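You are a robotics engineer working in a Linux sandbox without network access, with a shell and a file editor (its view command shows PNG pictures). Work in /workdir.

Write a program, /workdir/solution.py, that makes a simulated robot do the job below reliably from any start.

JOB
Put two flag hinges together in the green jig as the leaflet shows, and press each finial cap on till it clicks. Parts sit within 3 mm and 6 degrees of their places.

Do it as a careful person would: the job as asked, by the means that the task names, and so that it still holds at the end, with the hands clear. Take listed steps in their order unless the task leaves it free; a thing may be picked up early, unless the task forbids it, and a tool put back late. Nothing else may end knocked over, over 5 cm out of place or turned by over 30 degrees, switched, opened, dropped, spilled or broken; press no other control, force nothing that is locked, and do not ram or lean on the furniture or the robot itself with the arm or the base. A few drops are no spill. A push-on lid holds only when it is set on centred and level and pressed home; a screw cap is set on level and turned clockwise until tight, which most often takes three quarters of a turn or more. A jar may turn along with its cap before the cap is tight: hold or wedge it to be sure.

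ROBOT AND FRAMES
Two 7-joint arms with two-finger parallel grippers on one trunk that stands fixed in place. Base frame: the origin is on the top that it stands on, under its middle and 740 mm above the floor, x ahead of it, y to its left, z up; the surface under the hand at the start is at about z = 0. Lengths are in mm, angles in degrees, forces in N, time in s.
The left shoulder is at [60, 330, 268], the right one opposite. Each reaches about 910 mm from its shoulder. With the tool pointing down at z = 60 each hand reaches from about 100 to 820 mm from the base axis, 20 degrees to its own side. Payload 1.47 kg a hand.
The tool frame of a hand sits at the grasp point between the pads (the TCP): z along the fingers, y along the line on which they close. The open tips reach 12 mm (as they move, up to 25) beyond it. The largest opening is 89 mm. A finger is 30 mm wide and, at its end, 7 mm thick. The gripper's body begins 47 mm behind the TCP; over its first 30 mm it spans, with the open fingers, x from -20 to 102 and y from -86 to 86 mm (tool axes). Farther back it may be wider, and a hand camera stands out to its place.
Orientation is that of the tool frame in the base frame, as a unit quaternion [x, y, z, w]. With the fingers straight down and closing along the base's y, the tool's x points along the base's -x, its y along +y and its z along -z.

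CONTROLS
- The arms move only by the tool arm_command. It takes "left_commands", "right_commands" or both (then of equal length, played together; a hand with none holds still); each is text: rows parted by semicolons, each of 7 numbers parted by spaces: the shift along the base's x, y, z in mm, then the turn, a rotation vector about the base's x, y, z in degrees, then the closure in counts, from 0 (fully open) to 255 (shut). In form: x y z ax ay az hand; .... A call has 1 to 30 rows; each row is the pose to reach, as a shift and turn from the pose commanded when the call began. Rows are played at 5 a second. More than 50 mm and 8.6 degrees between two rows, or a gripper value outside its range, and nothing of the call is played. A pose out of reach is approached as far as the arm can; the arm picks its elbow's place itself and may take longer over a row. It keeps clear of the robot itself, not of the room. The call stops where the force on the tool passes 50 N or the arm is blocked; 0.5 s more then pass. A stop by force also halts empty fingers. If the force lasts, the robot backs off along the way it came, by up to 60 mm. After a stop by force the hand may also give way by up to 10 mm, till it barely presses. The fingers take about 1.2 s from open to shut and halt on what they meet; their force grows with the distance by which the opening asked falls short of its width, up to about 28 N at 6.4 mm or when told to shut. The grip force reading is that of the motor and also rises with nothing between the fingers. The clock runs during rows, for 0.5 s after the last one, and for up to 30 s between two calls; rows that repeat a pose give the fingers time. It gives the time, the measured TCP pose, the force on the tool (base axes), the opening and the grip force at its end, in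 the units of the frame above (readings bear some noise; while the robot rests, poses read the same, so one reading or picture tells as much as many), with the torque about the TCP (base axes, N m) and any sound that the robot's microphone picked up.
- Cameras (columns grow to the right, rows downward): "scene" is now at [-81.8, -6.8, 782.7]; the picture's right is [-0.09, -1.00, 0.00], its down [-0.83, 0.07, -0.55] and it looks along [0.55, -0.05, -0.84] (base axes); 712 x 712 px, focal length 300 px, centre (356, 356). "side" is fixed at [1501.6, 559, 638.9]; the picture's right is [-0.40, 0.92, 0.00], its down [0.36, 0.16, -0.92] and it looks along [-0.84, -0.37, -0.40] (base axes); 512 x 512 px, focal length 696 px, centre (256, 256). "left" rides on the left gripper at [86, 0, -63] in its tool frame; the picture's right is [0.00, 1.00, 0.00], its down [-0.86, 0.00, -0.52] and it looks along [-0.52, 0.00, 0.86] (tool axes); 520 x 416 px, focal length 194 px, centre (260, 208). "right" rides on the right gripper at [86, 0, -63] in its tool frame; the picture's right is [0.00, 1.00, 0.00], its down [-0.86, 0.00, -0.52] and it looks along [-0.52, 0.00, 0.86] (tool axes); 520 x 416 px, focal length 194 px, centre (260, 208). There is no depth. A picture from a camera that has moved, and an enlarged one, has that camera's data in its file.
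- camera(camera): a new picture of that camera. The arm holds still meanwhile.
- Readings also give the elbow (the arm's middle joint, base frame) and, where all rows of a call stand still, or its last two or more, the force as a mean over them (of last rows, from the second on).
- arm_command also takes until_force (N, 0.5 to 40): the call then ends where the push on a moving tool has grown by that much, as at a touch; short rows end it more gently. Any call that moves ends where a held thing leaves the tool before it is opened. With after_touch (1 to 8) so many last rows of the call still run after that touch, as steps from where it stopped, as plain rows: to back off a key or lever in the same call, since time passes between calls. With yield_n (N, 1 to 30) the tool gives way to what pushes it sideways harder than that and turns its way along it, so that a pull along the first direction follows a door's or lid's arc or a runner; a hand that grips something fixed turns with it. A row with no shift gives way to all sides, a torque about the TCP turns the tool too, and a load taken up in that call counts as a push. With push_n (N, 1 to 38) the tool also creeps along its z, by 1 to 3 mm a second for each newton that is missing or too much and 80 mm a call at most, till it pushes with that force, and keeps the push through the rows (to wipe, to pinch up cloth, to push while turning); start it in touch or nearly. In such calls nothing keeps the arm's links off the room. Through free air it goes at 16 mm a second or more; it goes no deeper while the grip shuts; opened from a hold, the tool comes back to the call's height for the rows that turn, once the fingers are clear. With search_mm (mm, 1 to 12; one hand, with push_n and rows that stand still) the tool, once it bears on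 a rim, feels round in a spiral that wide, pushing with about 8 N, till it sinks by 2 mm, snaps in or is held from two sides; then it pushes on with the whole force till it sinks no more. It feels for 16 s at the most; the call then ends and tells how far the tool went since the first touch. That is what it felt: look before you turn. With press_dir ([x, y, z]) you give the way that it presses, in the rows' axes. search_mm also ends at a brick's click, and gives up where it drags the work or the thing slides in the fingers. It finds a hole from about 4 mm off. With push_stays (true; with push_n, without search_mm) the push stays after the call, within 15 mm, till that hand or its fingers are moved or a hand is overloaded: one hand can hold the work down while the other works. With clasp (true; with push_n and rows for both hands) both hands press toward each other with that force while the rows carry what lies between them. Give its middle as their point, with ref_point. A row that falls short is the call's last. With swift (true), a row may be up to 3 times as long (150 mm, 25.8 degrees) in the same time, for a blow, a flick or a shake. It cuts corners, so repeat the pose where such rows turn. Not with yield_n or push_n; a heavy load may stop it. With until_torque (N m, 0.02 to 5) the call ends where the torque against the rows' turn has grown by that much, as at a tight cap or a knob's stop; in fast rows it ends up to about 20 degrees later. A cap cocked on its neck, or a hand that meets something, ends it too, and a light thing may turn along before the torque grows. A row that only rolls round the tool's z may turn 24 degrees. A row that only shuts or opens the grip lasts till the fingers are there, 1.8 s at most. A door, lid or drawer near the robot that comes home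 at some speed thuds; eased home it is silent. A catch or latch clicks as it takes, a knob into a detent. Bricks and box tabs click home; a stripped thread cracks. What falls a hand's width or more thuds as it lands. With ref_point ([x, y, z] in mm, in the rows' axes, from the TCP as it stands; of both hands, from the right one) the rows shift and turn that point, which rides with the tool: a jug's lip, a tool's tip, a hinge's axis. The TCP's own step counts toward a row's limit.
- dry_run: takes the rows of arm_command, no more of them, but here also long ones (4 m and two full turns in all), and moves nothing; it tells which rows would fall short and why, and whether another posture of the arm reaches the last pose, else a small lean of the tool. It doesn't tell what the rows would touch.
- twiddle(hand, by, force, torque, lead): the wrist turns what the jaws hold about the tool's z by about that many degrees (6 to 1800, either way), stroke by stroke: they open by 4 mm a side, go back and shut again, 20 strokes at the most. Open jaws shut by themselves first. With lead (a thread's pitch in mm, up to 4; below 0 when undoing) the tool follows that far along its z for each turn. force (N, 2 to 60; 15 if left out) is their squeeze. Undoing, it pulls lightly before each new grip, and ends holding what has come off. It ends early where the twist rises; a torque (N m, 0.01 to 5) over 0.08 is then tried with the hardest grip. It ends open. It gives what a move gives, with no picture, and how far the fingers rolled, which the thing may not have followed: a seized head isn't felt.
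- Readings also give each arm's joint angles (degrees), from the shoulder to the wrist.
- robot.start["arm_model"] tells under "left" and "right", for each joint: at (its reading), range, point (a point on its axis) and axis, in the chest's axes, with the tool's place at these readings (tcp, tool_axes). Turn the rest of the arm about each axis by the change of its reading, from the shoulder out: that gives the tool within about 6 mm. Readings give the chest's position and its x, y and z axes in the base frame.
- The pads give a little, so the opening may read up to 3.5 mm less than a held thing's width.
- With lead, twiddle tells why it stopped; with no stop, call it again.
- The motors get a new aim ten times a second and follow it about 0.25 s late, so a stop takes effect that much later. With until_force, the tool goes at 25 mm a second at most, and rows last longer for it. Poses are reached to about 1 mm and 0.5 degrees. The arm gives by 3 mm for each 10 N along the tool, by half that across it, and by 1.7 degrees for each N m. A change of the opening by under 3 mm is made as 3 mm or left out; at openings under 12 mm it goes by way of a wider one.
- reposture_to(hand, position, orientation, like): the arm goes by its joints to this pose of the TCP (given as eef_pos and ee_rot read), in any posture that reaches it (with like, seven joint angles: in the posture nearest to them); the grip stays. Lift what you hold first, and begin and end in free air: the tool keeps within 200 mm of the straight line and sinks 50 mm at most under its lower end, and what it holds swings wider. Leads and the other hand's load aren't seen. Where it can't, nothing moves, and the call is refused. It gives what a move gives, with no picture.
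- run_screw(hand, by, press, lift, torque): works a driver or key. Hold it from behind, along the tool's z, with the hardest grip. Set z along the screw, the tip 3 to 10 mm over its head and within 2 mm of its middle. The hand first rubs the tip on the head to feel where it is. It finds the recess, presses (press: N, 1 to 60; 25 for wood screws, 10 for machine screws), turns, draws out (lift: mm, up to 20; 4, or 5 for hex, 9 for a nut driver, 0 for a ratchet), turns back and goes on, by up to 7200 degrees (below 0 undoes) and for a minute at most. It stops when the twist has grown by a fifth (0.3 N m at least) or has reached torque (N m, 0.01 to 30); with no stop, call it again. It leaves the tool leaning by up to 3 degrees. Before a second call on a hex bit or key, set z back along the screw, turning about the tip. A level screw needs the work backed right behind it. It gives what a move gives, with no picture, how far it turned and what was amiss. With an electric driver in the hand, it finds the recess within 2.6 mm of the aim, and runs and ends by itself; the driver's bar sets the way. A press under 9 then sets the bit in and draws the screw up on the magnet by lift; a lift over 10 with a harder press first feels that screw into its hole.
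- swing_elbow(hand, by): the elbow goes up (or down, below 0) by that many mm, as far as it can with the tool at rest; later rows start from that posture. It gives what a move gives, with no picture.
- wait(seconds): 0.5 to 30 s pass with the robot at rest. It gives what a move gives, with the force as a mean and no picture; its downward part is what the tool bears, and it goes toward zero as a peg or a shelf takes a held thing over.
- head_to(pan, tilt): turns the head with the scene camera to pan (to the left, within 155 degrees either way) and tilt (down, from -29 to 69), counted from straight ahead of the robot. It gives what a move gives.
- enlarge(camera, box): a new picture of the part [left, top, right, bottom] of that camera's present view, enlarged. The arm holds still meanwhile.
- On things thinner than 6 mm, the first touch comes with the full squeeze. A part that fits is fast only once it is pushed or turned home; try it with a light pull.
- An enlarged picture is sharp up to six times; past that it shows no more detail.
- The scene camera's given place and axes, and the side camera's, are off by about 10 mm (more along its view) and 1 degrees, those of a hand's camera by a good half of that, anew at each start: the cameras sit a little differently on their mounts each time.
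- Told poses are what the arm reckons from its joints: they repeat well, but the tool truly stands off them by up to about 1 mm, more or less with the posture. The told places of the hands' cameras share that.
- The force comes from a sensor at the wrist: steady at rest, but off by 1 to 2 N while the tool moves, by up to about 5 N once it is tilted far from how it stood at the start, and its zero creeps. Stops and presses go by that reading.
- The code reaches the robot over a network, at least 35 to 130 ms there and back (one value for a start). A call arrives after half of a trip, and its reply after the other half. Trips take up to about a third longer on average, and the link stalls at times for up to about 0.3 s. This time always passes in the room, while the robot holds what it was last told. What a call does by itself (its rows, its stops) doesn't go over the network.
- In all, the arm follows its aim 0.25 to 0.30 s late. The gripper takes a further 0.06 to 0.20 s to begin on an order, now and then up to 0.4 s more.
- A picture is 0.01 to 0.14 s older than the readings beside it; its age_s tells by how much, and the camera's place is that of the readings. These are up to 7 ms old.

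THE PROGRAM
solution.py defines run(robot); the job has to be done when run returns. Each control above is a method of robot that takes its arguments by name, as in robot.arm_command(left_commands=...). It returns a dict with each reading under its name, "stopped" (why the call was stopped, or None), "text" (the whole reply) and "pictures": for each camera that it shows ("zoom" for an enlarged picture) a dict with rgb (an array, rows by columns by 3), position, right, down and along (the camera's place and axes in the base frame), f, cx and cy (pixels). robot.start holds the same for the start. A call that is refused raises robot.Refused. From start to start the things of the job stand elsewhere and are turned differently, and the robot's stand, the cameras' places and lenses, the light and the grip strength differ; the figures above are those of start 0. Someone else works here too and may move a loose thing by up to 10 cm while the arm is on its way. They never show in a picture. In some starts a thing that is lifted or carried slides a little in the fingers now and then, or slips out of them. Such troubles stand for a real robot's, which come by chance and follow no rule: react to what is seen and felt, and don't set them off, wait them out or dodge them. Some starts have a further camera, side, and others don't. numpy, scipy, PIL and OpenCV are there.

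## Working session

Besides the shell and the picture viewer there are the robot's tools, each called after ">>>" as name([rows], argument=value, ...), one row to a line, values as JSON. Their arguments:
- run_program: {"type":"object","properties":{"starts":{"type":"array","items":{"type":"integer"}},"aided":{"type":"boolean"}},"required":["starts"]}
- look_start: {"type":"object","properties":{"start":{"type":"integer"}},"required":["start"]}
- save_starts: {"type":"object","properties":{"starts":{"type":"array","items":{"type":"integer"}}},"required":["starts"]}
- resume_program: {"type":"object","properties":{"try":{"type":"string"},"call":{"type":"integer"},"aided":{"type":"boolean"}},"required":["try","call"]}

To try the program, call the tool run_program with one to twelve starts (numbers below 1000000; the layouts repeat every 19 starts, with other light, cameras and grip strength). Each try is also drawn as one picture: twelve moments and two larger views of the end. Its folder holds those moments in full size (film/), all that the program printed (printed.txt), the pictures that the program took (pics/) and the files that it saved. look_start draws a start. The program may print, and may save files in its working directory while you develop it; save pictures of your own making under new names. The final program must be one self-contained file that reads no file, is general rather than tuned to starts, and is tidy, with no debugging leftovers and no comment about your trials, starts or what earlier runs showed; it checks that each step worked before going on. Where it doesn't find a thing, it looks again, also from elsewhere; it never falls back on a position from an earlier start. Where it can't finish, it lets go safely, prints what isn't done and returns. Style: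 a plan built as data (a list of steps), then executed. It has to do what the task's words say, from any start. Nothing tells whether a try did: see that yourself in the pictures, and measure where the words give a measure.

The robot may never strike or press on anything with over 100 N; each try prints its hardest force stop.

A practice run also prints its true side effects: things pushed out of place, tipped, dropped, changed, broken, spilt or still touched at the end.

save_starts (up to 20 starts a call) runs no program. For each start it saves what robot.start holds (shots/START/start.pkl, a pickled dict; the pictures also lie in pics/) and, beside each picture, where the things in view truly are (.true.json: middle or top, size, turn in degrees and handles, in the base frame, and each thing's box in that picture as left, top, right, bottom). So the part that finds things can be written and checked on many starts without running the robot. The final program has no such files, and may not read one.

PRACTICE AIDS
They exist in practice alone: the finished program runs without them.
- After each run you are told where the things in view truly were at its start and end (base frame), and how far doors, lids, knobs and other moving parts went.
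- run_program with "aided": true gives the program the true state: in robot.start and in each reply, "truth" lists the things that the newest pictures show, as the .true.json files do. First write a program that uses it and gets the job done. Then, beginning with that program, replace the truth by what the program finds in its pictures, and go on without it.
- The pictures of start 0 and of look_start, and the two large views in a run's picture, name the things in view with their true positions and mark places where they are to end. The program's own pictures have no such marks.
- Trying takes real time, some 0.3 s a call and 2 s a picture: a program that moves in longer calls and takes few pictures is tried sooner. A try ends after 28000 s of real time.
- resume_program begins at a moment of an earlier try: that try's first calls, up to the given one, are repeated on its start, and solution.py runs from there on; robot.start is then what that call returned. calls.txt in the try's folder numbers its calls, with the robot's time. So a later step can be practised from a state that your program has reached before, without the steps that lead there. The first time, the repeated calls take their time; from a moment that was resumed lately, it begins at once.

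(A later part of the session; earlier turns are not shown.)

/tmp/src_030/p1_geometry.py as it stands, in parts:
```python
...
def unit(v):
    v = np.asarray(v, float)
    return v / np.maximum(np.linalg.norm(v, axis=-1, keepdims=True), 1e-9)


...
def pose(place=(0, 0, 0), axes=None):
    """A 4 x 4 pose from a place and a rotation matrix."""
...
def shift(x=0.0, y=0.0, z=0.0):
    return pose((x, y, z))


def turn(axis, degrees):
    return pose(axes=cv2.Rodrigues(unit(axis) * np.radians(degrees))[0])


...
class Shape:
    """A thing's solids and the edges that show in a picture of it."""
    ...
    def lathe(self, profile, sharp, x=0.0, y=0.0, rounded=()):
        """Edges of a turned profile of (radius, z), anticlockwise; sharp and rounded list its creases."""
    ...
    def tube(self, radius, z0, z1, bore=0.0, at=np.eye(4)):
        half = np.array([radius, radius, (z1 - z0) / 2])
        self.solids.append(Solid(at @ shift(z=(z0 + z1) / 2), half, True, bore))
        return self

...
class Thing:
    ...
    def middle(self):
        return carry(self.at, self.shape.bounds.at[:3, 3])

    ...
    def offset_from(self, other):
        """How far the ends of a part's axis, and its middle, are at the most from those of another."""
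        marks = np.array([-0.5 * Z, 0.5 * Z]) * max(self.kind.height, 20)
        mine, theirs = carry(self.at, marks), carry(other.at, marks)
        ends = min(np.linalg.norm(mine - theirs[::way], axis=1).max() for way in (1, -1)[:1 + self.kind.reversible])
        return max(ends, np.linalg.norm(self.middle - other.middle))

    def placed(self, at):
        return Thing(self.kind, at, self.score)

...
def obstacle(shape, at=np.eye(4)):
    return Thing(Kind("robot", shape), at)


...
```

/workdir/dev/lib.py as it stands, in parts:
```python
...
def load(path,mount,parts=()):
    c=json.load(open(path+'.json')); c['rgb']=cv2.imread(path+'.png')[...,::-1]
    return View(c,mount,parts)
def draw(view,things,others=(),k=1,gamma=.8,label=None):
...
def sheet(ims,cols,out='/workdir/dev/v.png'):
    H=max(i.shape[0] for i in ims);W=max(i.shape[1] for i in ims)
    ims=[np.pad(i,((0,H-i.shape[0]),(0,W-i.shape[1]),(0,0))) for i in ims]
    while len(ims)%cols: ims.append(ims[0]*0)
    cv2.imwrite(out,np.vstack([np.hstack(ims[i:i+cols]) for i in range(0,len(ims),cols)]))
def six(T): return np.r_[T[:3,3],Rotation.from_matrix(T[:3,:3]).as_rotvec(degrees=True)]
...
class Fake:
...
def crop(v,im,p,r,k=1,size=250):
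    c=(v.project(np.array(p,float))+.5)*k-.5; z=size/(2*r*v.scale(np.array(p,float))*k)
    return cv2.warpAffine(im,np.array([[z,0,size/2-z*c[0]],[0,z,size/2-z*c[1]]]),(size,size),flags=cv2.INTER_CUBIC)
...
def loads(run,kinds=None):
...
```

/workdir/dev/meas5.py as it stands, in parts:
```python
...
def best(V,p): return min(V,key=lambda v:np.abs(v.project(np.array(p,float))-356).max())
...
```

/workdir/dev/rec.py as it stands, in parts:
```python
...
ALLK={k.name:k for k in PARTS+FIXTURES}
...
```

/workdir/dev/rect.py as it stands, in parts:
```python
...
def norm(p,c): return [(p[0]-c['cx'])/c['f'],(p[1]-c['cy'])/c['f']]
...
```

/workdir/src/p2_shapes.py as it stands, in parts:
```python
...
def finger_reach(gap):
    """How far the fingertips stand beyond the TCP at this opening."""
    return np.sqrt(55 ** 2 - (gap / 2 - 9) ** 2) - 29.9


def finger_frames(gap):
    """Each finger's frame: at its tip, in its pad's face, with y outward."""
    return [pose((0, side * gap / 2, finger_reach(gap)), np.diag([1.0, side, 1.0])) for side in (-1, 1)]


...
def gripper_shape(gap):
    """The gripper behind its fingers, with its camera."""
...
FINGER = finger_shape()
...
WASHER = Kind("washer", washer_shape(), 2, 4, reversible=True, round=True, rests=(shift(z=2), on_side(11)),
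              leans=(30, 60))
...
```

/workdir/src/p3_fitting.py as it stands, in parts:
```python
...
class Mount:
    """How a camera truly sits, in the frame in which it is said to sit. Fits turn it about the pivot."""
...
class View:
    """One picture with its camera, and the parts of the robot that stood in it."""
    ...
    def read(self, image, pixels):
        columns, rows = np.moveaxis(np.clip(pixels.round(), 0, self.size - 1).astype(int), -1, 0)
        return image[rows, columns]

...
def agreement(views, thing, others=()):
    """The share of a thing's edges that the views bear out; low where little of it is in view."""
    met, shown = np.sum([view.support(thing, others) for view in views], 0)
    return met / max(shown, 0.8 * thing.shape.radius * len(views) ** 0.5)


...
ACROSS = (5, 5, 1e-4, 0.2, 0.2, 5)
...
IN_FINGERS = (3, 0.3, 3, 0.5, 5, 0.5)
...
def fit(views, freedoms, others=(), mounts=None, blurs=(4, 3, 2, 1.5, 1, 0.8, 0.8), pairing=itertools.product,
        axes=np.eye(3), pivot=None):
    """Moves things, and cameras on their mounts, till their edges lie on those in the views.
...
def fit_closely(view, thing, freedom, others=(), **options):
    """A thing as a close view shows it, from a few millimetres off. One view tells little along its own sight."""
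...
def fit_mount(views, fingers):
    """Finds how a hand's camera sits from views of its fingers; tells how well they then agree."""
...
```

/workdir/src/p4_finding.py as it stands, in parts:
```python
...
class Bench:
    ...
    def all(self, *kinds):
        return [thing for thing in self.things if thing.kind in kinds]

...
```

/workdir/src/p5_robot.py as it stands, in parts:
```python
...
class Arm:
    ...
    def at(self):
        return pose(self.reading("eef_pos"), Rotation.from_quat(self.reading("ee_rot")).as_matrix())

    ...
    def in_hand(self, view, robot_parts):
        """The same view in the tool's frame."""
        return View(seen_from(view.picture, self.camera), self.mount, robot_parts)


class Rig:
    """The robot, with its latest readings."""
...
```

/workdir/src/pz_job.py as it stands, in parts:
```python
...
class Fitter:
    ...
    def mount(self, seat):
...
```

```bash
cd /workdir && cat src/p7_looking.py; sed -n 1,149p src/p3_fitting.py
```

```text
# ---------------------------------------------------------------- looking round

TILE = 180.0            # the radius of one picture when the bench is searched


class Lookout:
    """Takes the cameras round the bench and keeps what is known of it up to date."""

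    def __init__(self, mover):
        self.mover, self.rig, self.bench = mover, mover.rig, mover.bench
        self.examined = set()

    def calibrate(self, arm):
        """Learns from its fingers how a hand's camera sits."""
        for roll in (arm.joints[6], 0, 80, -80):
            self.mover.roll(arm, roll)
            views, fingers = [], []
            for gap in (22, WIDEST):
                arm.set_gap(gap)
                for at in finger_frames(arm.gap):
                    views.append(arm.in_hand(arm.view(carry(arm.at @ at, (0, 3, -20)), 36), []))
                    fingers.append(obstacle(FINGER, at))
            if fit_mount(views, fingers) > 0.7:
                return
            arm.mount.error = np.eye(4)
        raise Trouble(f"the {arm.side} camera does not make out its fingers")

    def all_round(self, arm):
        """Views to all sides from where a hand is."""
        views = []
        for roll in np.copysign(125, arm.joints[6]) * np.array([1, 0, -1]):
            self.mover.roll(arm, roll)
            views.append(arm.view())
        return views

    def note_fixtures(self, views):
        """Adds the fixtures that are not known yet and show in these views; gives the new boards."""
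        if self.bench.missing([JIG]):
            jig = self.bench.find_fixture(views, JIG, 250 * X, 650)
            if not jig:
                return []
            self.bench.things.append(jig)
        known = self.bench.all(*BOARDS)
        for kind in self.bench.missing([LEAFLET]) + [PIN_BOARD] * (len(BOARDS) - len(known)):
            self.bench.things += filter(None, [self.bench.find_fixture(views, kind, self.bench.jig.middle, 560)])
        return [board for board in self.bench.all(*BOARDS) if board not in known]

    def find_fixtures(self, views):
        """Finds the fixtures in these views, or else from elsewhere; gives the new boards."""
        boards = self.note_fixtures(views) if views else []
        for point in ((400, 0, 0), (350, 350, 0), (350, -350, 0), (650, 200, 0), (650, -200, 0)):
            if len(self.bench.all(*FIXTURES)) < len(FIXTURES):
                with suppress(Trouble):
                    views = views[-5:] + [self.mover.face(np.array(point), 560).view()]
                    boards += self.note_fixtures(views)
        return boards

    def views_of(self, point, away, radius, count=2, arms=()):
        """Views of a place from different sides, by one hand."""
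        views = []
        for _ in range(count):
            arms = [self.mover.face(point, away, [view.eye for view in views], arms)]
            views.append(arms[0].view(point, radius))
        return views

    def true_up(self, arm):
        """Learns from the jig just where a hand's camera points."""
        jig = self.bench.jig
        views = self.views_of(jig.middle, 420, 160, 3, [arm])
        trial, before = jig.placed(jig.at), arm.mount.error
        fit(views, {trial: ON_TOP_NEARLY}, self.bench.all(LEAFLET), {arm.mount: SWIVEL},
            blurs=(8, 6, 5, 4, 3, 3, 2, 2, 1.5, 1.5, 1, 1))
        if agreement(views, trial, self.bench.all(LEAFLET)) < 0.45:
            arm.mount.error = before
        else:
            jig.at = level_poses(np.array([[*trial.at[:2, 3], heading(trial.at[:, 0])]]))[0]

    def inspect(self, board):
        views = self.views_of(board.middle, 420, 160)
        self.bench.identify(views, board)
        self.bench.update(views)

    def get_bearings(self):
        """Finds the fixtures before an arm swings, and sets up both cameras."""
        for arm in self.rig.arms:
            self.mover.rise(arm)
        for arm in self.rig.arms:
            self.calibrate(arm)
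        boards = self.find_fixtures([view for arm in self.rig.arms for view in self.all_round(arm)])
        if self.bench.missing([JIG]):
            raise Trouble("the green jig is not to be seen")
        for arm in sorted(self.rig.arms, key=lambda arm: -np.linalg.norm(arm.chain.shoulder - self.bench.jig.middle)):
            with suppress(Trouble):
                self.true_up(arm)
        for board in boards:
            with suppress(Trouble):
                self.inspect(board)

    def overlooks(self, arm, point):
        """Whether a hand's camera has a good view of the bench round a point."""
        whole = arm.whole_view()
        around = point + grid((-110, 0, 110), (-110, 0, 110), (0,))
        return angle_between(whole.eye - point, Z) < 36 and whole.sees(around, self.bench.all(LEAFLET)).all()

    def comb(self, stations, kinds, away):
        """Looks at each station from two sides till no part of these kinds is missing."""
        pending = [(station, []) for station in stations]
        while pending and self.lacks(kinds):
            first, earlier = pending[0]
            try:
                arm = self.mover.face(first, away, [view.eye for view in earlier])
            except Trouble:
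                pending.pop(0)
                continue
            eye = arm.whole_view().eye
            for station, views in pending[:8]:
                fresh = all(angle_between(view.eye - station, eye - station) > 15 for view in views)
                if self.bench.missing(kinds) and (station is first or fresh and self.overlooks(arm, station)):
                    views.append(arm.view(station, TILE))
                    if len(views) == 2:
                        self.bench.update(views)
            pending = [entry for entry in pending if len(entry[1]) < 2]

    def take_stock(self, kinds, middle):
        """Makes sure of where the parts of these kinds are; searches outward from a point for missing ones."""
        if len(self.bench.all(*BOARDS)) < len(BOARDS):
            for board in self.find_fixtures([]):
                self.inspect(board)
        jig = self.bench.jig
        for centre, counts, away in ((middle, (5, 3), 470), (jig.middle, (6, 4), 380), (jig.middle, (7, 5), 470)):
            ticks = (205 * (np.arange(count) - (count - 1) / 2) for count in counts)
            stations = centre * [1, 1, 0] + grid(*ticks, (10,)) @ jig.at[:3, :3].T
            self.comb(sorted(stations, key=lambda station: np.linalg.norm(station - middle)), kinds, away)
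            self.follow_up(kinds)

    def follow_up(self, kinds):
        """Takes a close look at what looked most like the parts that are missing."""
        suspects = sorted(self.bench.suspects, key=lambda part: -part.score - (part.kind in self.bench.missing(kinds)))
        done = []
        for suspect in suspects:
            new = all(np.linalg.norm(suspect.middle - part.middle) > 20 for part in done + self.bench.all(*PARTS))
            if new and len(done) < 4 and self.lacks(kinds):
                self.examine(suspect)
                done.append(suspect)
        self.bench.suspects = []

    def examine(self, part):
        """Takes a close look at a part and at what is round it."""
        self.examined.add(part)
        with suppress(Trouble):
            self.bench.update(self.views_of(part.middle, 290, 125), part)
        log("examined", desc(part), part in self.bench.things)

    def lacks(self, kinds):
        """Whether a part of these kinds is missing, once those that were not made out well have had a close look."""
        for _ in range(12):
            doubtful = [part for part in self.bench.loose(*PARTS) if part not in self.examined
                        and (0 < part.score < 2 * PART_SEEN or part.kind is CAP or part.at[2, 2] < 0.999)]
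            if doubtful and not self.bench.missing(kinds):
                self.examine(max(doubtful, key=lambda part: part.shape.radius))
        return bool(self.bench.missing(kinds))


# ---------------------------------------------------------------- fitting shapes to pictures

class Mount:
    """How a camera truly sits, in the frame in which it is said to sit. Fits turn it about the pivot."""

    def __init__(self, pivot=(0, 0, 0)):
        self.error = np.eye(4)
        self.pivot = pivot


class View:
    """One picture with its camera, and the parts of the robot that stood in it."""

    def __init__(self, picture, mount, robot_parts=()):
        self.picture = picture
        self.rgb = np.ascontiguousarray(picture["rgb"])
        self.size = np.array(self.rgb.shape[1::-1])
        self.f = picture["f"]
        self.centre = np.array([picture["cx"], picture["cy"]]) - 0.5
        self.told = frame(picture["position"], picture["along"], picture["right"])
        self.mount = mount
        self.robot_parts = list(robot_parts)
        self.tints = {}

    @property
    def at(self):
        return self.told @ self.mount.error

    @property
    def eye(self):
        return self.at[:3, 3]

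    @cached_property
    def tones(self):
        """The picture smoothed, on a scale on which dark edges count as much as light ones."""
        return cv2.GaussianBlur(np.sqrt(self.rgb.astype(np.float32) + 6) * 20, (0, 0), 0.8)

    @cached_property
    def grain(self):
        """The usual step in tone between neighbouring pixels where there is no edge."""
        steps = np.sqrt((np.diff(self.tones[::4], axis=1) ** 2).mean(-1))
        return max(float(np.percentile(steps, 40)), 0.25)

    def shrunk(self, times):
        """The same view at a coarser scale."""
        if times < 1.3:
            return self
        rgb = cv2.resize(self.rgb, None, fx=1 / times, fy=1 / times, interpolation=cv2.INTER_AREA)
        lens = {key: self.picture[key] / times for key in ("f", "cx", "cy")}
        return View({**self.picture, **lens, "rgb": rgb}, self.mount, self.robot_parts)

    def project(self, points):
        p = carry(inverse(self.at), points)
        return p[..., :2] / np.maximum(p[..., 2:], 1.0) * self.f + self.centre

    def scale(self, point):
        """Pixels for each millimetre at a point."""
        return self.f / max(carry(inverse(self.at), point)[2], 1.0)

    def rays(self, pixels):
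        xy = (np.asarray(pixels, float) - self.centre) / self.f
        return np.concatenate([xy, np.ones_like(xy[..., :1])], -1) @ self.at[:3, :3].T

    def on_level(self, pixels, z):
        rays = self.rays(pixels)
        return self.eye + rays * (z - self.eye[2]) / np.minimum(rays[..., 2:], -1e-3)

    def silhouette(self, things):
        """The pixels that these things cover."""
        covered = np.zeros(self.size[::-1], np.uint8)
        for thing in things:
            for solid in thing.shape.solids:
                corners = carry(thing.at, solid.corners)
                corners = corners[(corners - self.eye) @ self.at[:3, 2] > 12]
                if len(corners) > 2:
                    cv2.fillPoly(covered, [cv2.convexHull(self.project(corners).round().astype(np.int32))], 1)
        return covered

    @cached_property
    def free(self):
        """The pixels that lie neither on the robot nor on the picture's border."""
        return np.pad(self.silhouette(self.robot_parts)[3:-3, 3:-3] == 0, 3)

    def tinted(self, tint):
        """How much of a tint each free pixel has."""
        if tint not in self.tints:
            shades = cv2.GaussianBlur(np.log(self.rgb + 8.0) @ tint, (0, 0), 0.9)
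            self.tints[tint] = np.where(self.free, shades, np.nan).astype(np.float32)
        return self.tints[tint]

    def read(self, image, pixels):
        columns, rows = np.moveaxis(np.clip(pixels.round(), 0, self.size - 1).astype(int), -1, 0)
        return image[rows, columns]

    def sample(self, image, points):
        return self.read(image, self.project(points))

    def sees(self, points, others=()):
        pixels = self.project(points)
        seen = self.read(self.free, pixels)
        before = ~seen & ((pixels > 3) & (pixels < self.size - 4)).all(1)
        for part in self.robot_parts:
            before[before] = ~part.hides(points[before], self.eye)
        seen |= before
        for other in others:
            seen[seen] = ~other.hides(points[seen], self.eye)
        return seen

    def screens(self, thing, others):
        """Those of the others that may hide some of a thing."""
        sight = thing.middle - self.eye
        return [other for other in others if other is not thing and np.linalg.norm(
            np.cross(unit(sight), other.middle - self.eye)) < other.shape.radius + thing.shape.radius]

    def outline(self, thing, others=()):
        """A thing's edges in view: points, pixels, normals in the picture, and weights."""
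        points, tangents, seen = thing.shape.edges(carry(inverse(thing.at), self.eye))
        points, tangents = carry(thing.at, points[seen]), tangents[seen] @ thing.at[:3, :3].T
        seen = self.sees(points, others)
        points, tangents = points[seen], tangents[seen]
        pixels = self.project(points)
        normals = unit(self.project(points + 0.1 * tangents) - pixels)[:, ::-1] * [1, -1]
        weights = np.linalg.norm(np.cross(tangents, unit(points - self.eye)), axis=1)
        return points, pixels, normals, weights

    def steps_across(self, pixels, normals, reach):
        """Edges met along each normal: how far off they lie and how clear they are (0 to 1)."""
        offsets = np.arange(-reach - 2, reach + 3)
        along = np.array([-3, -1.5, 0, 1.5, 3])[:, None, None, None] * (normals[:, None, ::-1] * [1, -1])
        grid = (pixels[:, None] + offsets[:, None] * normals[:, None] + along).astype(np.float32)
        lines = np.stack([cv2.remap(self.tones, g, None, cv2.INTER_LINEAR, borderMode=cv2.BORDER_REPLICATE)
                          for g in grid])
        tones = lines.mean(0)
        slope = np.sqrt(((tones[:, 2:] - tones[:, :-2]) ** 2).mean(-1)) / 2
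        askew = np.sqrt(((lines[3] - lines[1]) ** 2).mean(-1))[:, 2:-2] / 3
        before, peak, after = slope[:, :-2], slope[:, 1:-1], slope[:, 2:]
        fine = (after - before) / (2 * np.maximum(2 * peak - before - after, 1e-6))
        clear = np.clip((peak / self.grain - 1.0) / 2.0, 0, 1) * np.clip(2.0 - 2.5 * askew / (peak + 1e-6), 0, 1)
        return offsets[2:-2] + np.clip(fine, -0.5, 0.5), clear * ((peak > before) & (peak >= after))

    def misfit(self, pixels, normals, blur):
        """How far off the edge that belongs to each point lies, and the trust in that."""
        offsets, clear = self.steps_across(pixels, normals, int(2.5 * blur + 1))
        likely = clear * np.exp(-0.5 * (offsets / blur) ** 2)
        total = likely.sum(1)
        return (likely * offsets).sum(1) / (total + 1e-9), total / (total + 0.25)
```

```bash
cd /workdir && cat > dev/e_100.py <<'E'
exec(open('/workdir/dev/lib.py').read())
d='/workdir/runs/033_start100/pics/'
st=pickle.load(open(glob.glob('/workdir/runs/032_*')[0]+'/rec.pkl','rb')); rig=Rig(Fake(st)); arm=rig.arms[1]; print(arm.side)
def hv(n,parts=()):
    v=load(glob.glob(d+f'{n:03d}_*.png')[0][:-4],arm.mount,parts); v.told=arm.camera; return v
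vs=[hv(n) for n in (11,12,15,16)]
F=[obstacle(FINGER,finger_frames(g)[i%2]) for i,g in enumerate((22,22,88.8,88.8))]
print(fit_mount(vs,F),six(arm.mount.error))
w=22; hand=[obstacle(gripper_shape(w)),*(obstacle(FINGER,a) for a in finger_frames(w))]
E
cat >> dev/e_100.py <<'E'
pads=(finger_reach(w)-7)*Z; print(pads)
ims=[]
for n in (453,470,472):
    v=hv(n,hand); best=[]
    for x in (3,6,9,12):
      for z in (14,17,20,23,26):
        s=fit_closely(v,Thing(WASHER,shift(x,0,z)@turn(Y,180-7.5)),IN_FINGERS); best.append(s)
    best.sort(key=lambda s:-s.score); seen=[]
    for s in best:
        if all(s.offset_from(o)>.8 for o in seen): seen.append(s); print(n,s.middle,'%.1f'%np.degrees(np.arcsin(s.at[0,2])),'%.2f fine %.2f'%(s.score,agreement([v],s)))
    ims+=[cv2.resize(draw(v,[s]),(450,450)) for s in (seen*3)[:3]]
sheet(ims,3)
E
python3 dev/e_100.py; grep -n "def pinches" -A75 src/p8_planning.py | head -130
```

```text
right
0.953492135898777 [ 3.98  4.38  1.48 -0.2  -0.18 -0.61]
[ 0.    0.   18.06]
453 [ 2.42  0.17 14.43] 5.9 0.00 fine 0.25
453 [ 4.21  0.21 16.27] 3.9 0.00 fine 0.53
453 [-1.15 -0.08 24.09] 16.8 0.00 fine 0.36
453 [ 1.6  -0.12 24.05] 10.7 0.00 fine 0.32
453 [ 2.18  0.02 26.46] 10.2 0.00 fine 0.22
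453 [ 6.  0. 14.] 7.5 0.00 fine 0.24
453 [ 2.4 -0.1 20.3] 13.3 0.00 fine 0.31
453 [ 6.43  0.22 19.62] 6.3 0.00 fine 0.27
453 [ 6.44  0.26 22.4 ] 15.1 0.00 fine 0.27
453 [ 6.27  0.19 25.43] 9.1 0.00 fine 0.21
453 [ 9.  0. 14.] 7.5 0.00 fine 0.13
453 [ 9.  0. 17.] 7.5 0.00 fine 0.23
453 [ 8.28  0.22 20.46] 12.6 0.00 fine 0.28
453 [ 7.86 -0.02 24.02] 10.9 0.00 fine 0.26
453 [ 8.32 -0.11 26.44] 8.7 0.00 fine 0.30
453 [12.  0. 14.] 7.5 0.00 fine 0.20
453 [12.  0. 17.] 7.5 0.00 fine 0.20
453 [11.49 -0.21 20.33] 11.5 0.00 fine 0.23
453 [12.72 -0.18 21.94] 8.7 0.00 fine 0.24
453 [11.63 -0.21 26.39] 10.2 0.00 fine 0.15
470 [ 2.73 -0.01 14.33] 3.9 0.00 fine 0.30
470 [ 3.83  0.22 16.86] 3.1 0.00 fine 0.58
470 [-0.27 -0.11 23.26] 15.4 0.00 fine 0.35
470 [ 0.43  0.02 25.18] 7.2 0.00 fine 0.37
470 [ 3.27  0.1  25.48] 5.2 0.00 fine 0.16
470 [ 6.  0. 14.] 7.5 0.00 fine 0.24
470 [ 1.79 -0.1  21.13] 12.9 0.00 fine 0.33
470 [ 3.48  0.23 22.56] 11.8 0.00 fine 0.33
470 [ 5.88  0.24 23.15] 14.1 0.00 fine 0.17
470 [ 6.44  0.16 25.08] 6.0 0.00 fine 0.16
470 [ 9.  0. 14.] 7.5 0.00 fine 0.16
470 [ 9.  0. 17.] 7.5 0.00 fine 0.20
470 [11.44  0.26 17.29] 7.1 0.00 fine 0.19
470 [10.09 -0.01 22.13] 12.1 0.00 fine 0.13
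470 [ 8.92  0.08 26.02] 8.5 0.00 fine 0.16
470 [12.  0. 14.] 7.5 0.00 fine 0.17
470 [10.83  0.03 21.33] 11.7 0.00 fine 0.13
470 [11.2  -0.01 23.7 ] 9.0 0.00 fine 0.12
470 [11.28 -0.06 26.64] 15.0 0.00 fine 0.09
472 [ 3.  0. 14.] 7.5 0.00 fine 0.23
472 [ 3.  0. 17.] 7.5 0.00 fine 0.36
472 [ 3.  0. 20.] 7.5 0.00 fine 0.12
472 [ 1.3   0.03 24.47] 8.9 0.00 fine 0.31
472 [ 3.55  0.14 25.29] 5.9 0.00 fine 0.18
472 [ 6.  0. 14.] 7.5 0.00 fine 0.24
472 [ 6.  0. 17.] 7.5 0.00 fine 0.21
472 [ 6.  0. 20.] 7.5 0.00 fine 0.22
472 [ 7.51  0.42 21.45] 11.8 0.00 fine 0.17
472 [ 5.69 -0.06 25.97] 6.7 0.00 fine 0.15
472 [ 9.  0. 14.] 7.5 0.00 fine 0.15
472 [ 9.  0. 17.] 7.5 0.00 fine 0.18
472 [ 9.  0. 20.] 7.5 0.00 fine 0.14
472 [ 9.  0. 23.] 7.5 0.00 fine 0.11
472 [ 9.15  0.   26.01] 10.4 0.00 fine 0.15
472 [12.  0. 14.] 7.5 0.00 fine 0.17
472 [12.  0. 17.] 7.5 0.00 fine 0.15
472 [12.  0. 20.] 7.5 0.00 fine 0.09
472 [12.  0. 23.] 7.5 0.00 fine 0.12
472 [12.  0. 26.] 7.5 0.00 fine 0.06
```

View /workdir/dev/v.png

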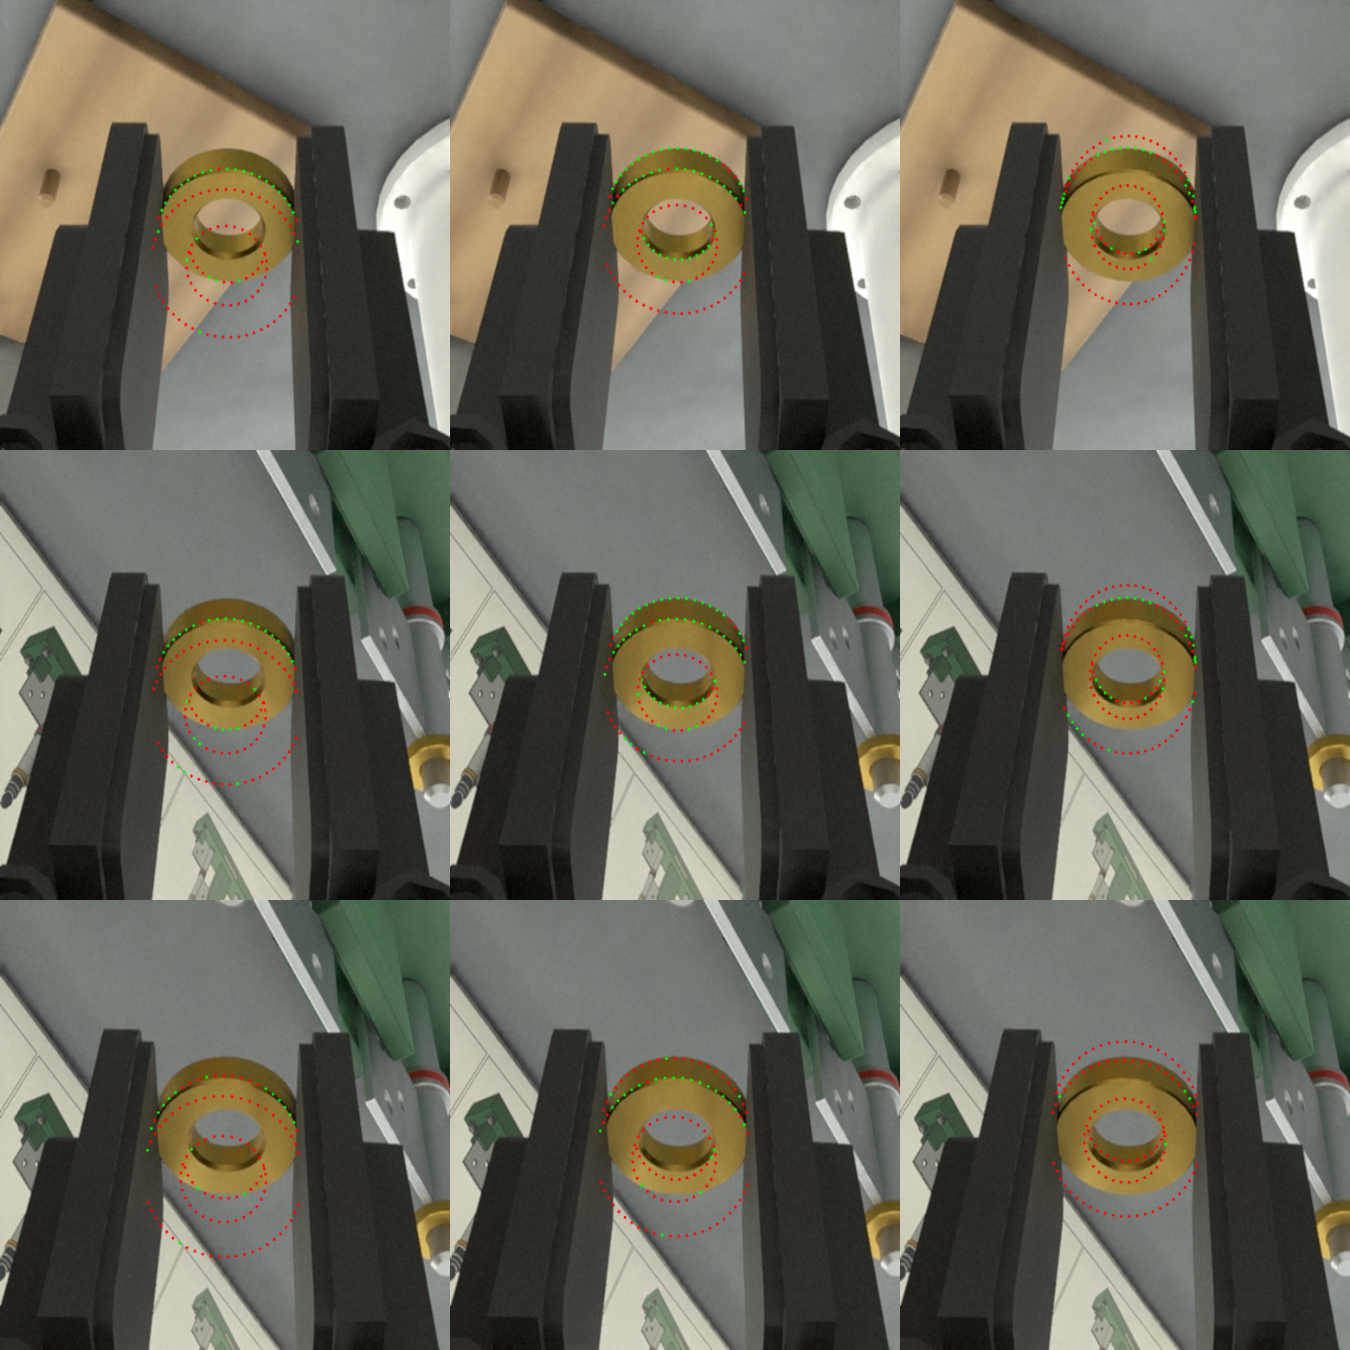

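```bash
cd /workdir && grep -n -A8 "def in_hand" src/p5_robot.py; python3 - <<'E'
s=open('dev/e_100.py').read()
s=s.replace("v.told=arm.camera; return v","return arm.in_hand(v,parts)").replace("180-7.5","180+7.5").replace("for x in (3,6,9,12)","for x in (-6,-3,0,3,6)").replace("(14,17,20,23,26)","(17,20,23,26,29)").replace("if all(s.offset_from(o)>.8 for o in seen)","if s.score>.4 and all(s.offset_from(o)>.8 for o in seen)")
open('dev/e_100.py','w').write(s)
E
python3 dev/e_100.py;  sed -n 1,110p src/p8_planning.py
```

```text
195:    def in_hand(self, view, robot_parts):
196-        """The same view in the tool's frame."""
197-        return View(seen_from(view.picture, self.camera), self.mount, robot_parts)
198-
199-
200-class Rig:
201-    """The robot, with its latest readings."""
202-
203-    def __init__(self, robot):
right
0.953492135898777 [ 3.98  4.38  1.48 -0.2  -0.18 -0.61]
[ 0.    0.   18.06]
453 [-1.53 -0.05 24.99] -7.1 0.90 fine 0.93
453 [-5.7  -0.18 27.49] -17.9 0.59 fine 0.51
453 [-5.09 -0.16 26.89] -18.0 0.57 fine 0.51
453 [-0.54 -0.06 28.38] -7.2 0.41 fine 0.42
470 [-2.55 -0.03 26.3 ] -7.1 0.92 fine 0.92
470 [-4.1  -0.25 25.9 ] -18.0 0.48 fine 0.48
470 [-6.93 -0.28 33.98] -18.8 0.48 fine 0.52
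470 [-5.31 -0.1  32.18] -19.6 0.46 fine 0.46
470 [-3.89 -0.3  30.65] -20.1 0.42 fine 0.41
472 [-2.73 -0.03 26.51] -6.8 0.90 fine 0.90
472 [-5.77 -0.38 32.55] -18.9 0.45 fine 0.46
472 [-6.38 -0.32 33.3 ] -18.9 0.45 fine 0.50
472 [-0.67 -0.28 20.13] -11.0 0.42 fine 0.41


# ---------------------------------------------------------------- choosing grips and routes

MOST_TILT = 62.0        # of the tool from straight down
STAND_OFF = 100.0       # how far back along the tool a hand begins and ends its work on a part
ENTRY = 12.0            # how far over its goal a part begins to go straight down
SIGHTING = 45.0         # how far back from there the hand looks at the goal
AWKWARD = 10.0          # the cost of a stance from which it is worth looking further
SPINS = np.array([turn(Z, angle) for angle in range(0, 360, 15)])


@dataclass(eq=False)
class Pinch:
    """Two opposite sides of a part that the pads can bear on, in a frame whose y axis joins them."""
    at: np.ndarray
    width: float
    sides: tuple            # for each pad, the points (x, z) that it should cover
    least: float            # the share of them that gives a hold
    cost: float = 0.0
    walls: tuple = ()       # planes (normal, height) in the part's frame that the fingers must stay over
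    skim: float = 1.0       # how far the fingers stay over what the part lies on
    sure: bool = True       # it holds the part truly enough for a seat


@dataclass(eq=False)
class Grip:
    at: np.ndarray          # the tool in the part's frame
    pinch: Pinch
    opening: float
    cost: float = 0.0
    skims: bool = False     # the fingertips have to feel for the top under the part


@dataclass
class Stance:
    at: np.ndarray
    joints: np.ndarray
    cost: float


@dataclass
class Goal:
    """Where a part is to go: any of some poses, which differ by a turn about the vertical."""
    poses: np.ndarray
    floor: float            # the fingers stay over this height
    depth: float = 0.0      # how far the part slides down a pin or into a socket

    def nearest(self, at):
        return self.poses[np.argmax(self.poses[:, :3, :3].reshape(-1, 9) @ at[:3, :3].ravel())]


@dataclass
class Transfer:
    arm: Arm
    part: Thing
    grip: Grip
    pick: Stance
    put: Stance
    goal: Goal
    cost: float

    @property
    def end(self):
        return self.put.at @ inverse(self.grip.at)


def cheapest(transfers):
    return min(filter(None, transfers), key=lambda transfer: transfer.cost, default=None)


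def across(width, z0, z1, least, **more):
    return Pinch(np.eye(4), width, (grid((0,), np.linspace(z0, z1, 12)),) * 2, least, **more)


def end_to_end(slope, z0=-12, z1=12, least=0.03):
    """From a leaf's barrel to the end of its flag, at a slope that keeps the finger at the flag the lower one."""
    drop, length = 56 * np.sin(np.radians(slope)), np.arange(z0, z1 + 1)
    sides = grid((0,), length), grid(drop + np.array([-1, 0, 1]), length)
    return Pinch(turn(Z, slope - 90) @ shift(y=23.4), 64.8, sides, least, 6.0, skim=0.2, sure=False)


def by_flag(middle, cost):
    return Pinch(np.eye(4), 3, (grid(middle + np.arange(-10, 11, 4), np.arange(5, 20, 3)),) * 2, 0.3, cost, ((X, 12),))


def by_barrel(angle):
    """Across the top of a leaf's barrel, turned by some degrees so that a finger comes into the angle of the flag."""
    at = turn(Z, angle)
    return Pinch(at, 18, (grid((0,), np.arange(10, 20)),) * 2, 0.6, 8.0, ((-at[:3, 0], -6),), sure=False)


def by_ends(kind, points, cost):
    return Pinch(turn(X, 90), kind.height, (points,) * 2, 0.6, cost, sure=False)


def rim_to_ball(angle):
    """From the rim of a lying cap to its ball, at some degrees to its axis."""
    at = turn(X, 90 + angle)
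    rim, ball = carry(inverse(at), [(0, np.copysign(8.85, angle), -14), 6.5 * Z + 7 * at[:3, 1]])
    sides = tuple(grid((-2, 2), z + np.array([-2, 2])) for z in (rim[2], ball[2]))
    return Pinch(at @ shift(y=(rim + ball)[1] / 2), round(ball[1] - rim[1], 1), sides, 0.6, 6.0, sure=False)


PINCHES = {PIN: [across(10, 16, 50, 0.25), across(10, 10, 22, 0.35, cost=4, skim=0.2)],
           LEAF: [by_flag(32, 0), by_flag(54, 3), across(18, 12, 19, 0.6, cost=4), *map(end_to_end, (-5, 0, 5)),
                  end_to_end(0, 9, 19, 0.6), *map(by_barrel, (-35, 35)), by_ends(LEAF, grid((-7, 7, 14), (-2, 2)), 2),
                  *(by_ends(LEAF, grid((-4, 4), (rim,)), 6) for rim in (-7.3, 7.3))],
           RING: [across(22, -3.5, 3.5, 0.4)],
           WASHER: [across(22, -2, 2, 0.3, skim=0.2)],
```

View /workdir/dev/v.png

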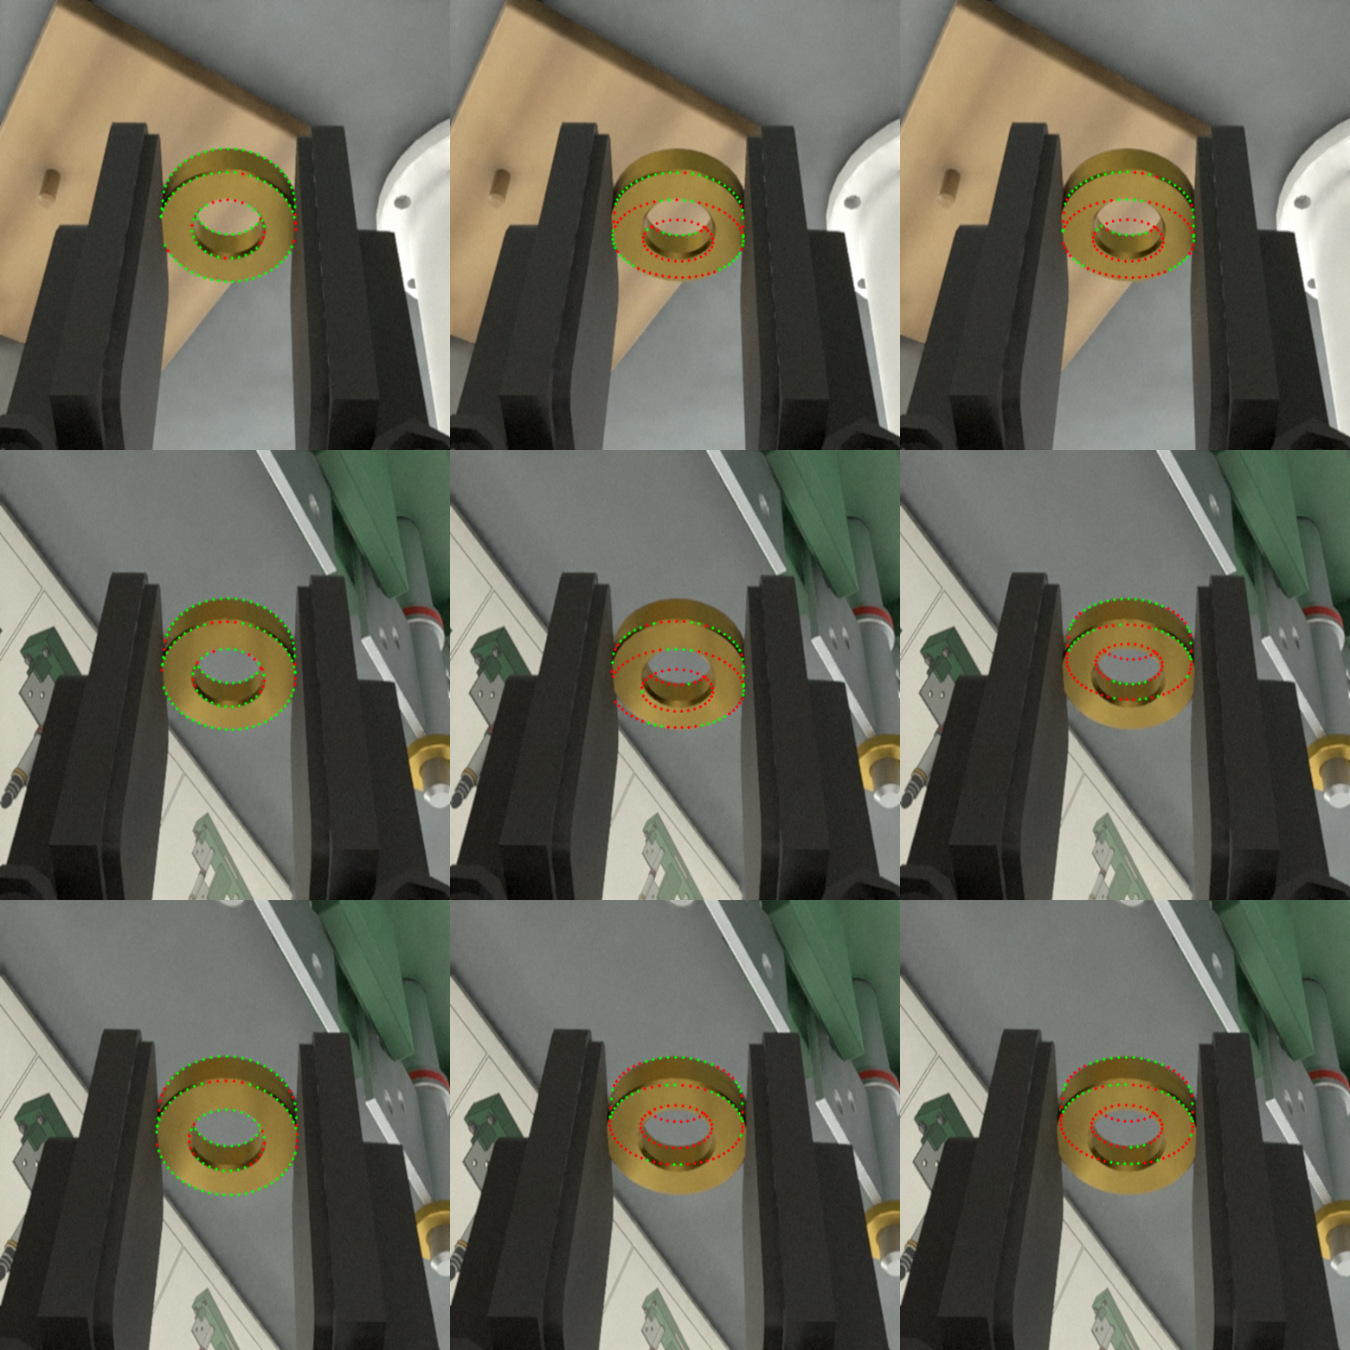

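```bash
cd /workdir && cat > dev/e_bias.py <<'E'
exec(open('/workdir/dev/lib.py').read())
out=[]
for d in sorted(glob.glob('/workdir/runs/02[78]_*')+glob.glob('/workdir/runs/03[012]_*'))[int(sys.argv[1])::2]:
    run=os.path.basename(d)
    if not os.path.exists(d+'/loads.pkl'): continue
    for n,v,t,c,x,tool in loads(run,['leaf','cap','washer','thrust ring']):
        if c is None or np.linalg.norm(c-t.middle)>25 or run=='031_start75' and 208<n<280: continue
        w=2*abs(v.robot_parts[1].at[1,3])
        out.append(dict(run=run,n=n,kind=t.kind.name,at=t.at,c=c,tilt=x.get('tilt') or 0,tool=tool,w=w,picture=v.picture,error=v.mount.error))
pickle.dump(out,open(f'/tmp/loads{sys.argv[1]}.pkl','wb')); print(len(out))
E
(python3 dev/e_bias.py 0 & python3 dev/e_bias.py 1; wait)
cat > dev/held.py <<'E'
exec(open('/workdir/dev/lib.py').read())
def held_set(kinds=None):
    for i in (0,1):
        for o in pickle.load(open(f'/tmp/loads{i}.pkl','rb')):
            if kinds and o['kind'] not in kinds: continue
            m=Mount(); m.error=o['error']; w=o['w']
            yield o,View(o['picture'],m,[obstacle(gripper_shape(round(w))),*(obstacle(FINGER,a) for a in finger_frames(w))]),Thing(ALLK[o['kind']],o['at'])
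E
cat > /tmp/a.py <<'E'
exec(open('/workdir/dev/held.py').read())
from collections import defaultdict
R=defaultdict(list)
for o,v,t in held_set():
    tr=t.placed(pose(o['c']-t.middle)@t.at); s=tr
    for _ in range(3): s=fit_closely(v,s,IN_FINGERS)
    u=unit(tr.middle-v.eye)
    if s.score>.6: R[o['kind']].append(((s.middle-o['c'])@u,np.linalg.norm(np.cross(s.middle-o['c'],u)),s.score,s.score-fit_closely(v,tr,ACROSS).score,(t.middle-o['c'])@u))
for k,a in R.items(): print(k,len(a)); print(np.percentile(a,[0,5,50,95,100],axis=0).T)
E
python3 /tmp/a.py
```

```text
160
191
thrust ring 66
[[-1.05 -0.65 -0.05  1.04  1.48]
 [ 0.09  0.28  0.54  0.98  1.27]
 [ 0.61  0.63  0.7   0.8   0.83]
 [-0.02 -0.02  0.    0.02  0.35]
 [-1.94 -1.13 -0.09  0.93  1.3 ]]
leaf 159
[[ -3.25  -0.11   1.13   3.32  17.87]
 [  0.08   0.15   0.53   1.38   3.97]
 [  0.6    0.67   0.79   0.89   0.96]
 [ -0.17  -0.03   0.03   0.18   0.46]
 [-14.72  -1.52  -0.09   1.36   4.51]]
washer 46
[[ 0.82  1.23  2.42  3.87  4.12]
 [ 0.03  0.19  0.54  1.04  1.44]
 [ 0.75  0.8   0.84  0.94  0.98]
 [ 0.01  0.01  0.04  0.08  0.13]
 [-1.54 -1.09  0.17  1.01  1.17]]
cap 59
[[-1.87 -1.61  0.2   2.25  2.82]
 [ 0.01  0.12  0.57  1.34  2.19]
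 [ 0.6   0.62  0.68  0.76  0.78]
 [-0.04 -0.03  0.01  0.1   0.41]
 [-2.27 -1.44  0.1   1.19  1.34]]
```

```bash
cd /workdir && cat > /tmp/a.py <<'E'
exec(open('/workdir/dev/held.py').read())
for o,v,t in held_set():
    d=o['c']-t.middle
    if np.linalg.norm(d)>2.6 or o['kind']=='washer' and int(o['run'].split('start')[1])%19==5:
        s=t.placed(pose(d)@t.at)
        for _ in range(3): s=fit_closely(v,s,IN_FINGERS)
        u=unit(t.middle-v.eye); down=-o['tool'][2,:3]
        print(o['run'],o['n'],o['kind'],o['w'],'nom',t.middle.round(1),'d',d.round(1),'down %.1f aside %.1f'%(d@down,d@np.cross(Y,down)),'tilt',o['tilt'],'bias %.1f s %.2f'%((s.middle-o['c'])@u,s.score))
# washer dims
def build(R,r,h): return Shape(1.2).tube(R, -h, h, r).lathe([(r, -h), (R, -h), (R, h), (r, h)], range(4))
E
python3 /tmp/a.py; cat >> dev/e_100.py <<'E'
v=hv(470,[]); 
for g in (22,):
    F=[obstacle(FINGER,a) for a in finger_frames(g)]
    fit([v],dict.fromkeys(F,(1e-4,2,1e-4,1e-4,1e-4,1e-4))); print([f.at[1,3] for f in F],[agreement([v],f) for f in F])
v=hv(470,hand); t=Thing(WASHER,shift(2.5,0,21.2)@turn(Y,187.5)); s=fit_closely(v,t,ACROSS); print(s.middle,s.score)
v.robot_parts=[]; v.__dict__.pop('free',None)
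sheet([crop(v,draw(v,[s,*F],k=3),s.middle,22,3,700),crop(v,draw(v,[],k=3),s.middle,22,3,700)],2)
E
python3 dev/e_100.py | tail -2
```

```text
028_start14 206 leaf 3.0 nom [ 0.9 -0.  31.3] d [ 1.5 -0.2 -2.9] down -3.2 aside 0.3 tilt 0 bias 3.0 s 0.73
028_start14 230 leaf 3.0 nom [-1.6  0.1 32.2] d [ 2.4 -0.8 -2. ] down -2.9 aside 1.1 tilt 0 bias 2.8 s 0.79
030_start69 202 leaf 3.0 nom [13.4  0.  29.7] d [ 2.  -0.4 -4.2] down -4.6 aside 0.9 tilt 0 bias 0.7 s 0.77
031_start81 241 leaf 18.0 nom [-34.1  -0.1  36.3] d [ 2.5 -1.  -2.2] down -2.1 aside 2.5 tilt 1 bias 3.9 s 0.87
031_start81 522 washer 22.0 nom [ 1.   0.  20.8] d [0.2 0.4 0.6] down 0.6 aside 0.1 tilt 0 bias 3.0 s 0.88
031_start81 541 washer 22.0 nom [ 0.   0.  23.3] d [-0.8  0.3 -0.1] down -0.1 aside -0.8 tilt 0 bias 4.0 s 0.93
032_start94 93 leaf 64.8 nom [17.4 -0.1 24.8] d [3.1 0.  0.7] down 1.8 aside 2.6 tilt 2 bias 0.4 s 0.67
032_start94 287 leaf 3.0 nom [19.9  0.  41.1] d [-13.8   0.    8.3] down 14.2 aside -7.8 tilt 1 bias 0.8 s 0.72
027_start5 402 washer 22.0 nom [ 1.   0.  20.8] d [-1.3 -0.2  0.5] down 0.3 aside -1.4 tilt 0 bias 4.1 s 0.91
027_start5 419 washer 22.0 nom [ 1.   0.  20.8] d [-0.6 -0.6 -0.1] down -0.2 aside -0.6 tilt 0 bias 3.8 s 0.98
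031_start75 207 leaf 3.0 nom [-1.1  0.1 25.2] d [ 3.1 -0.3  5.1] down 1.8 aside 5.7 tilt 15 bias 2.2 s 0.71
032_start87 405 leaf 64.8 nom [-5.7  0.  24.1] d [-0.1 -0.5  2.6] down 2.0 aside -1.7 tilt 180 bias 0.3 s 0.83
[np.float64(-10.37998347362532), np.float64(10.572159424767214)] [np.float64(0.9560262358904766), np.float64(0.9329997607812758)]
[ 2.43  0.27 21.15] 0.5362597846988423
```

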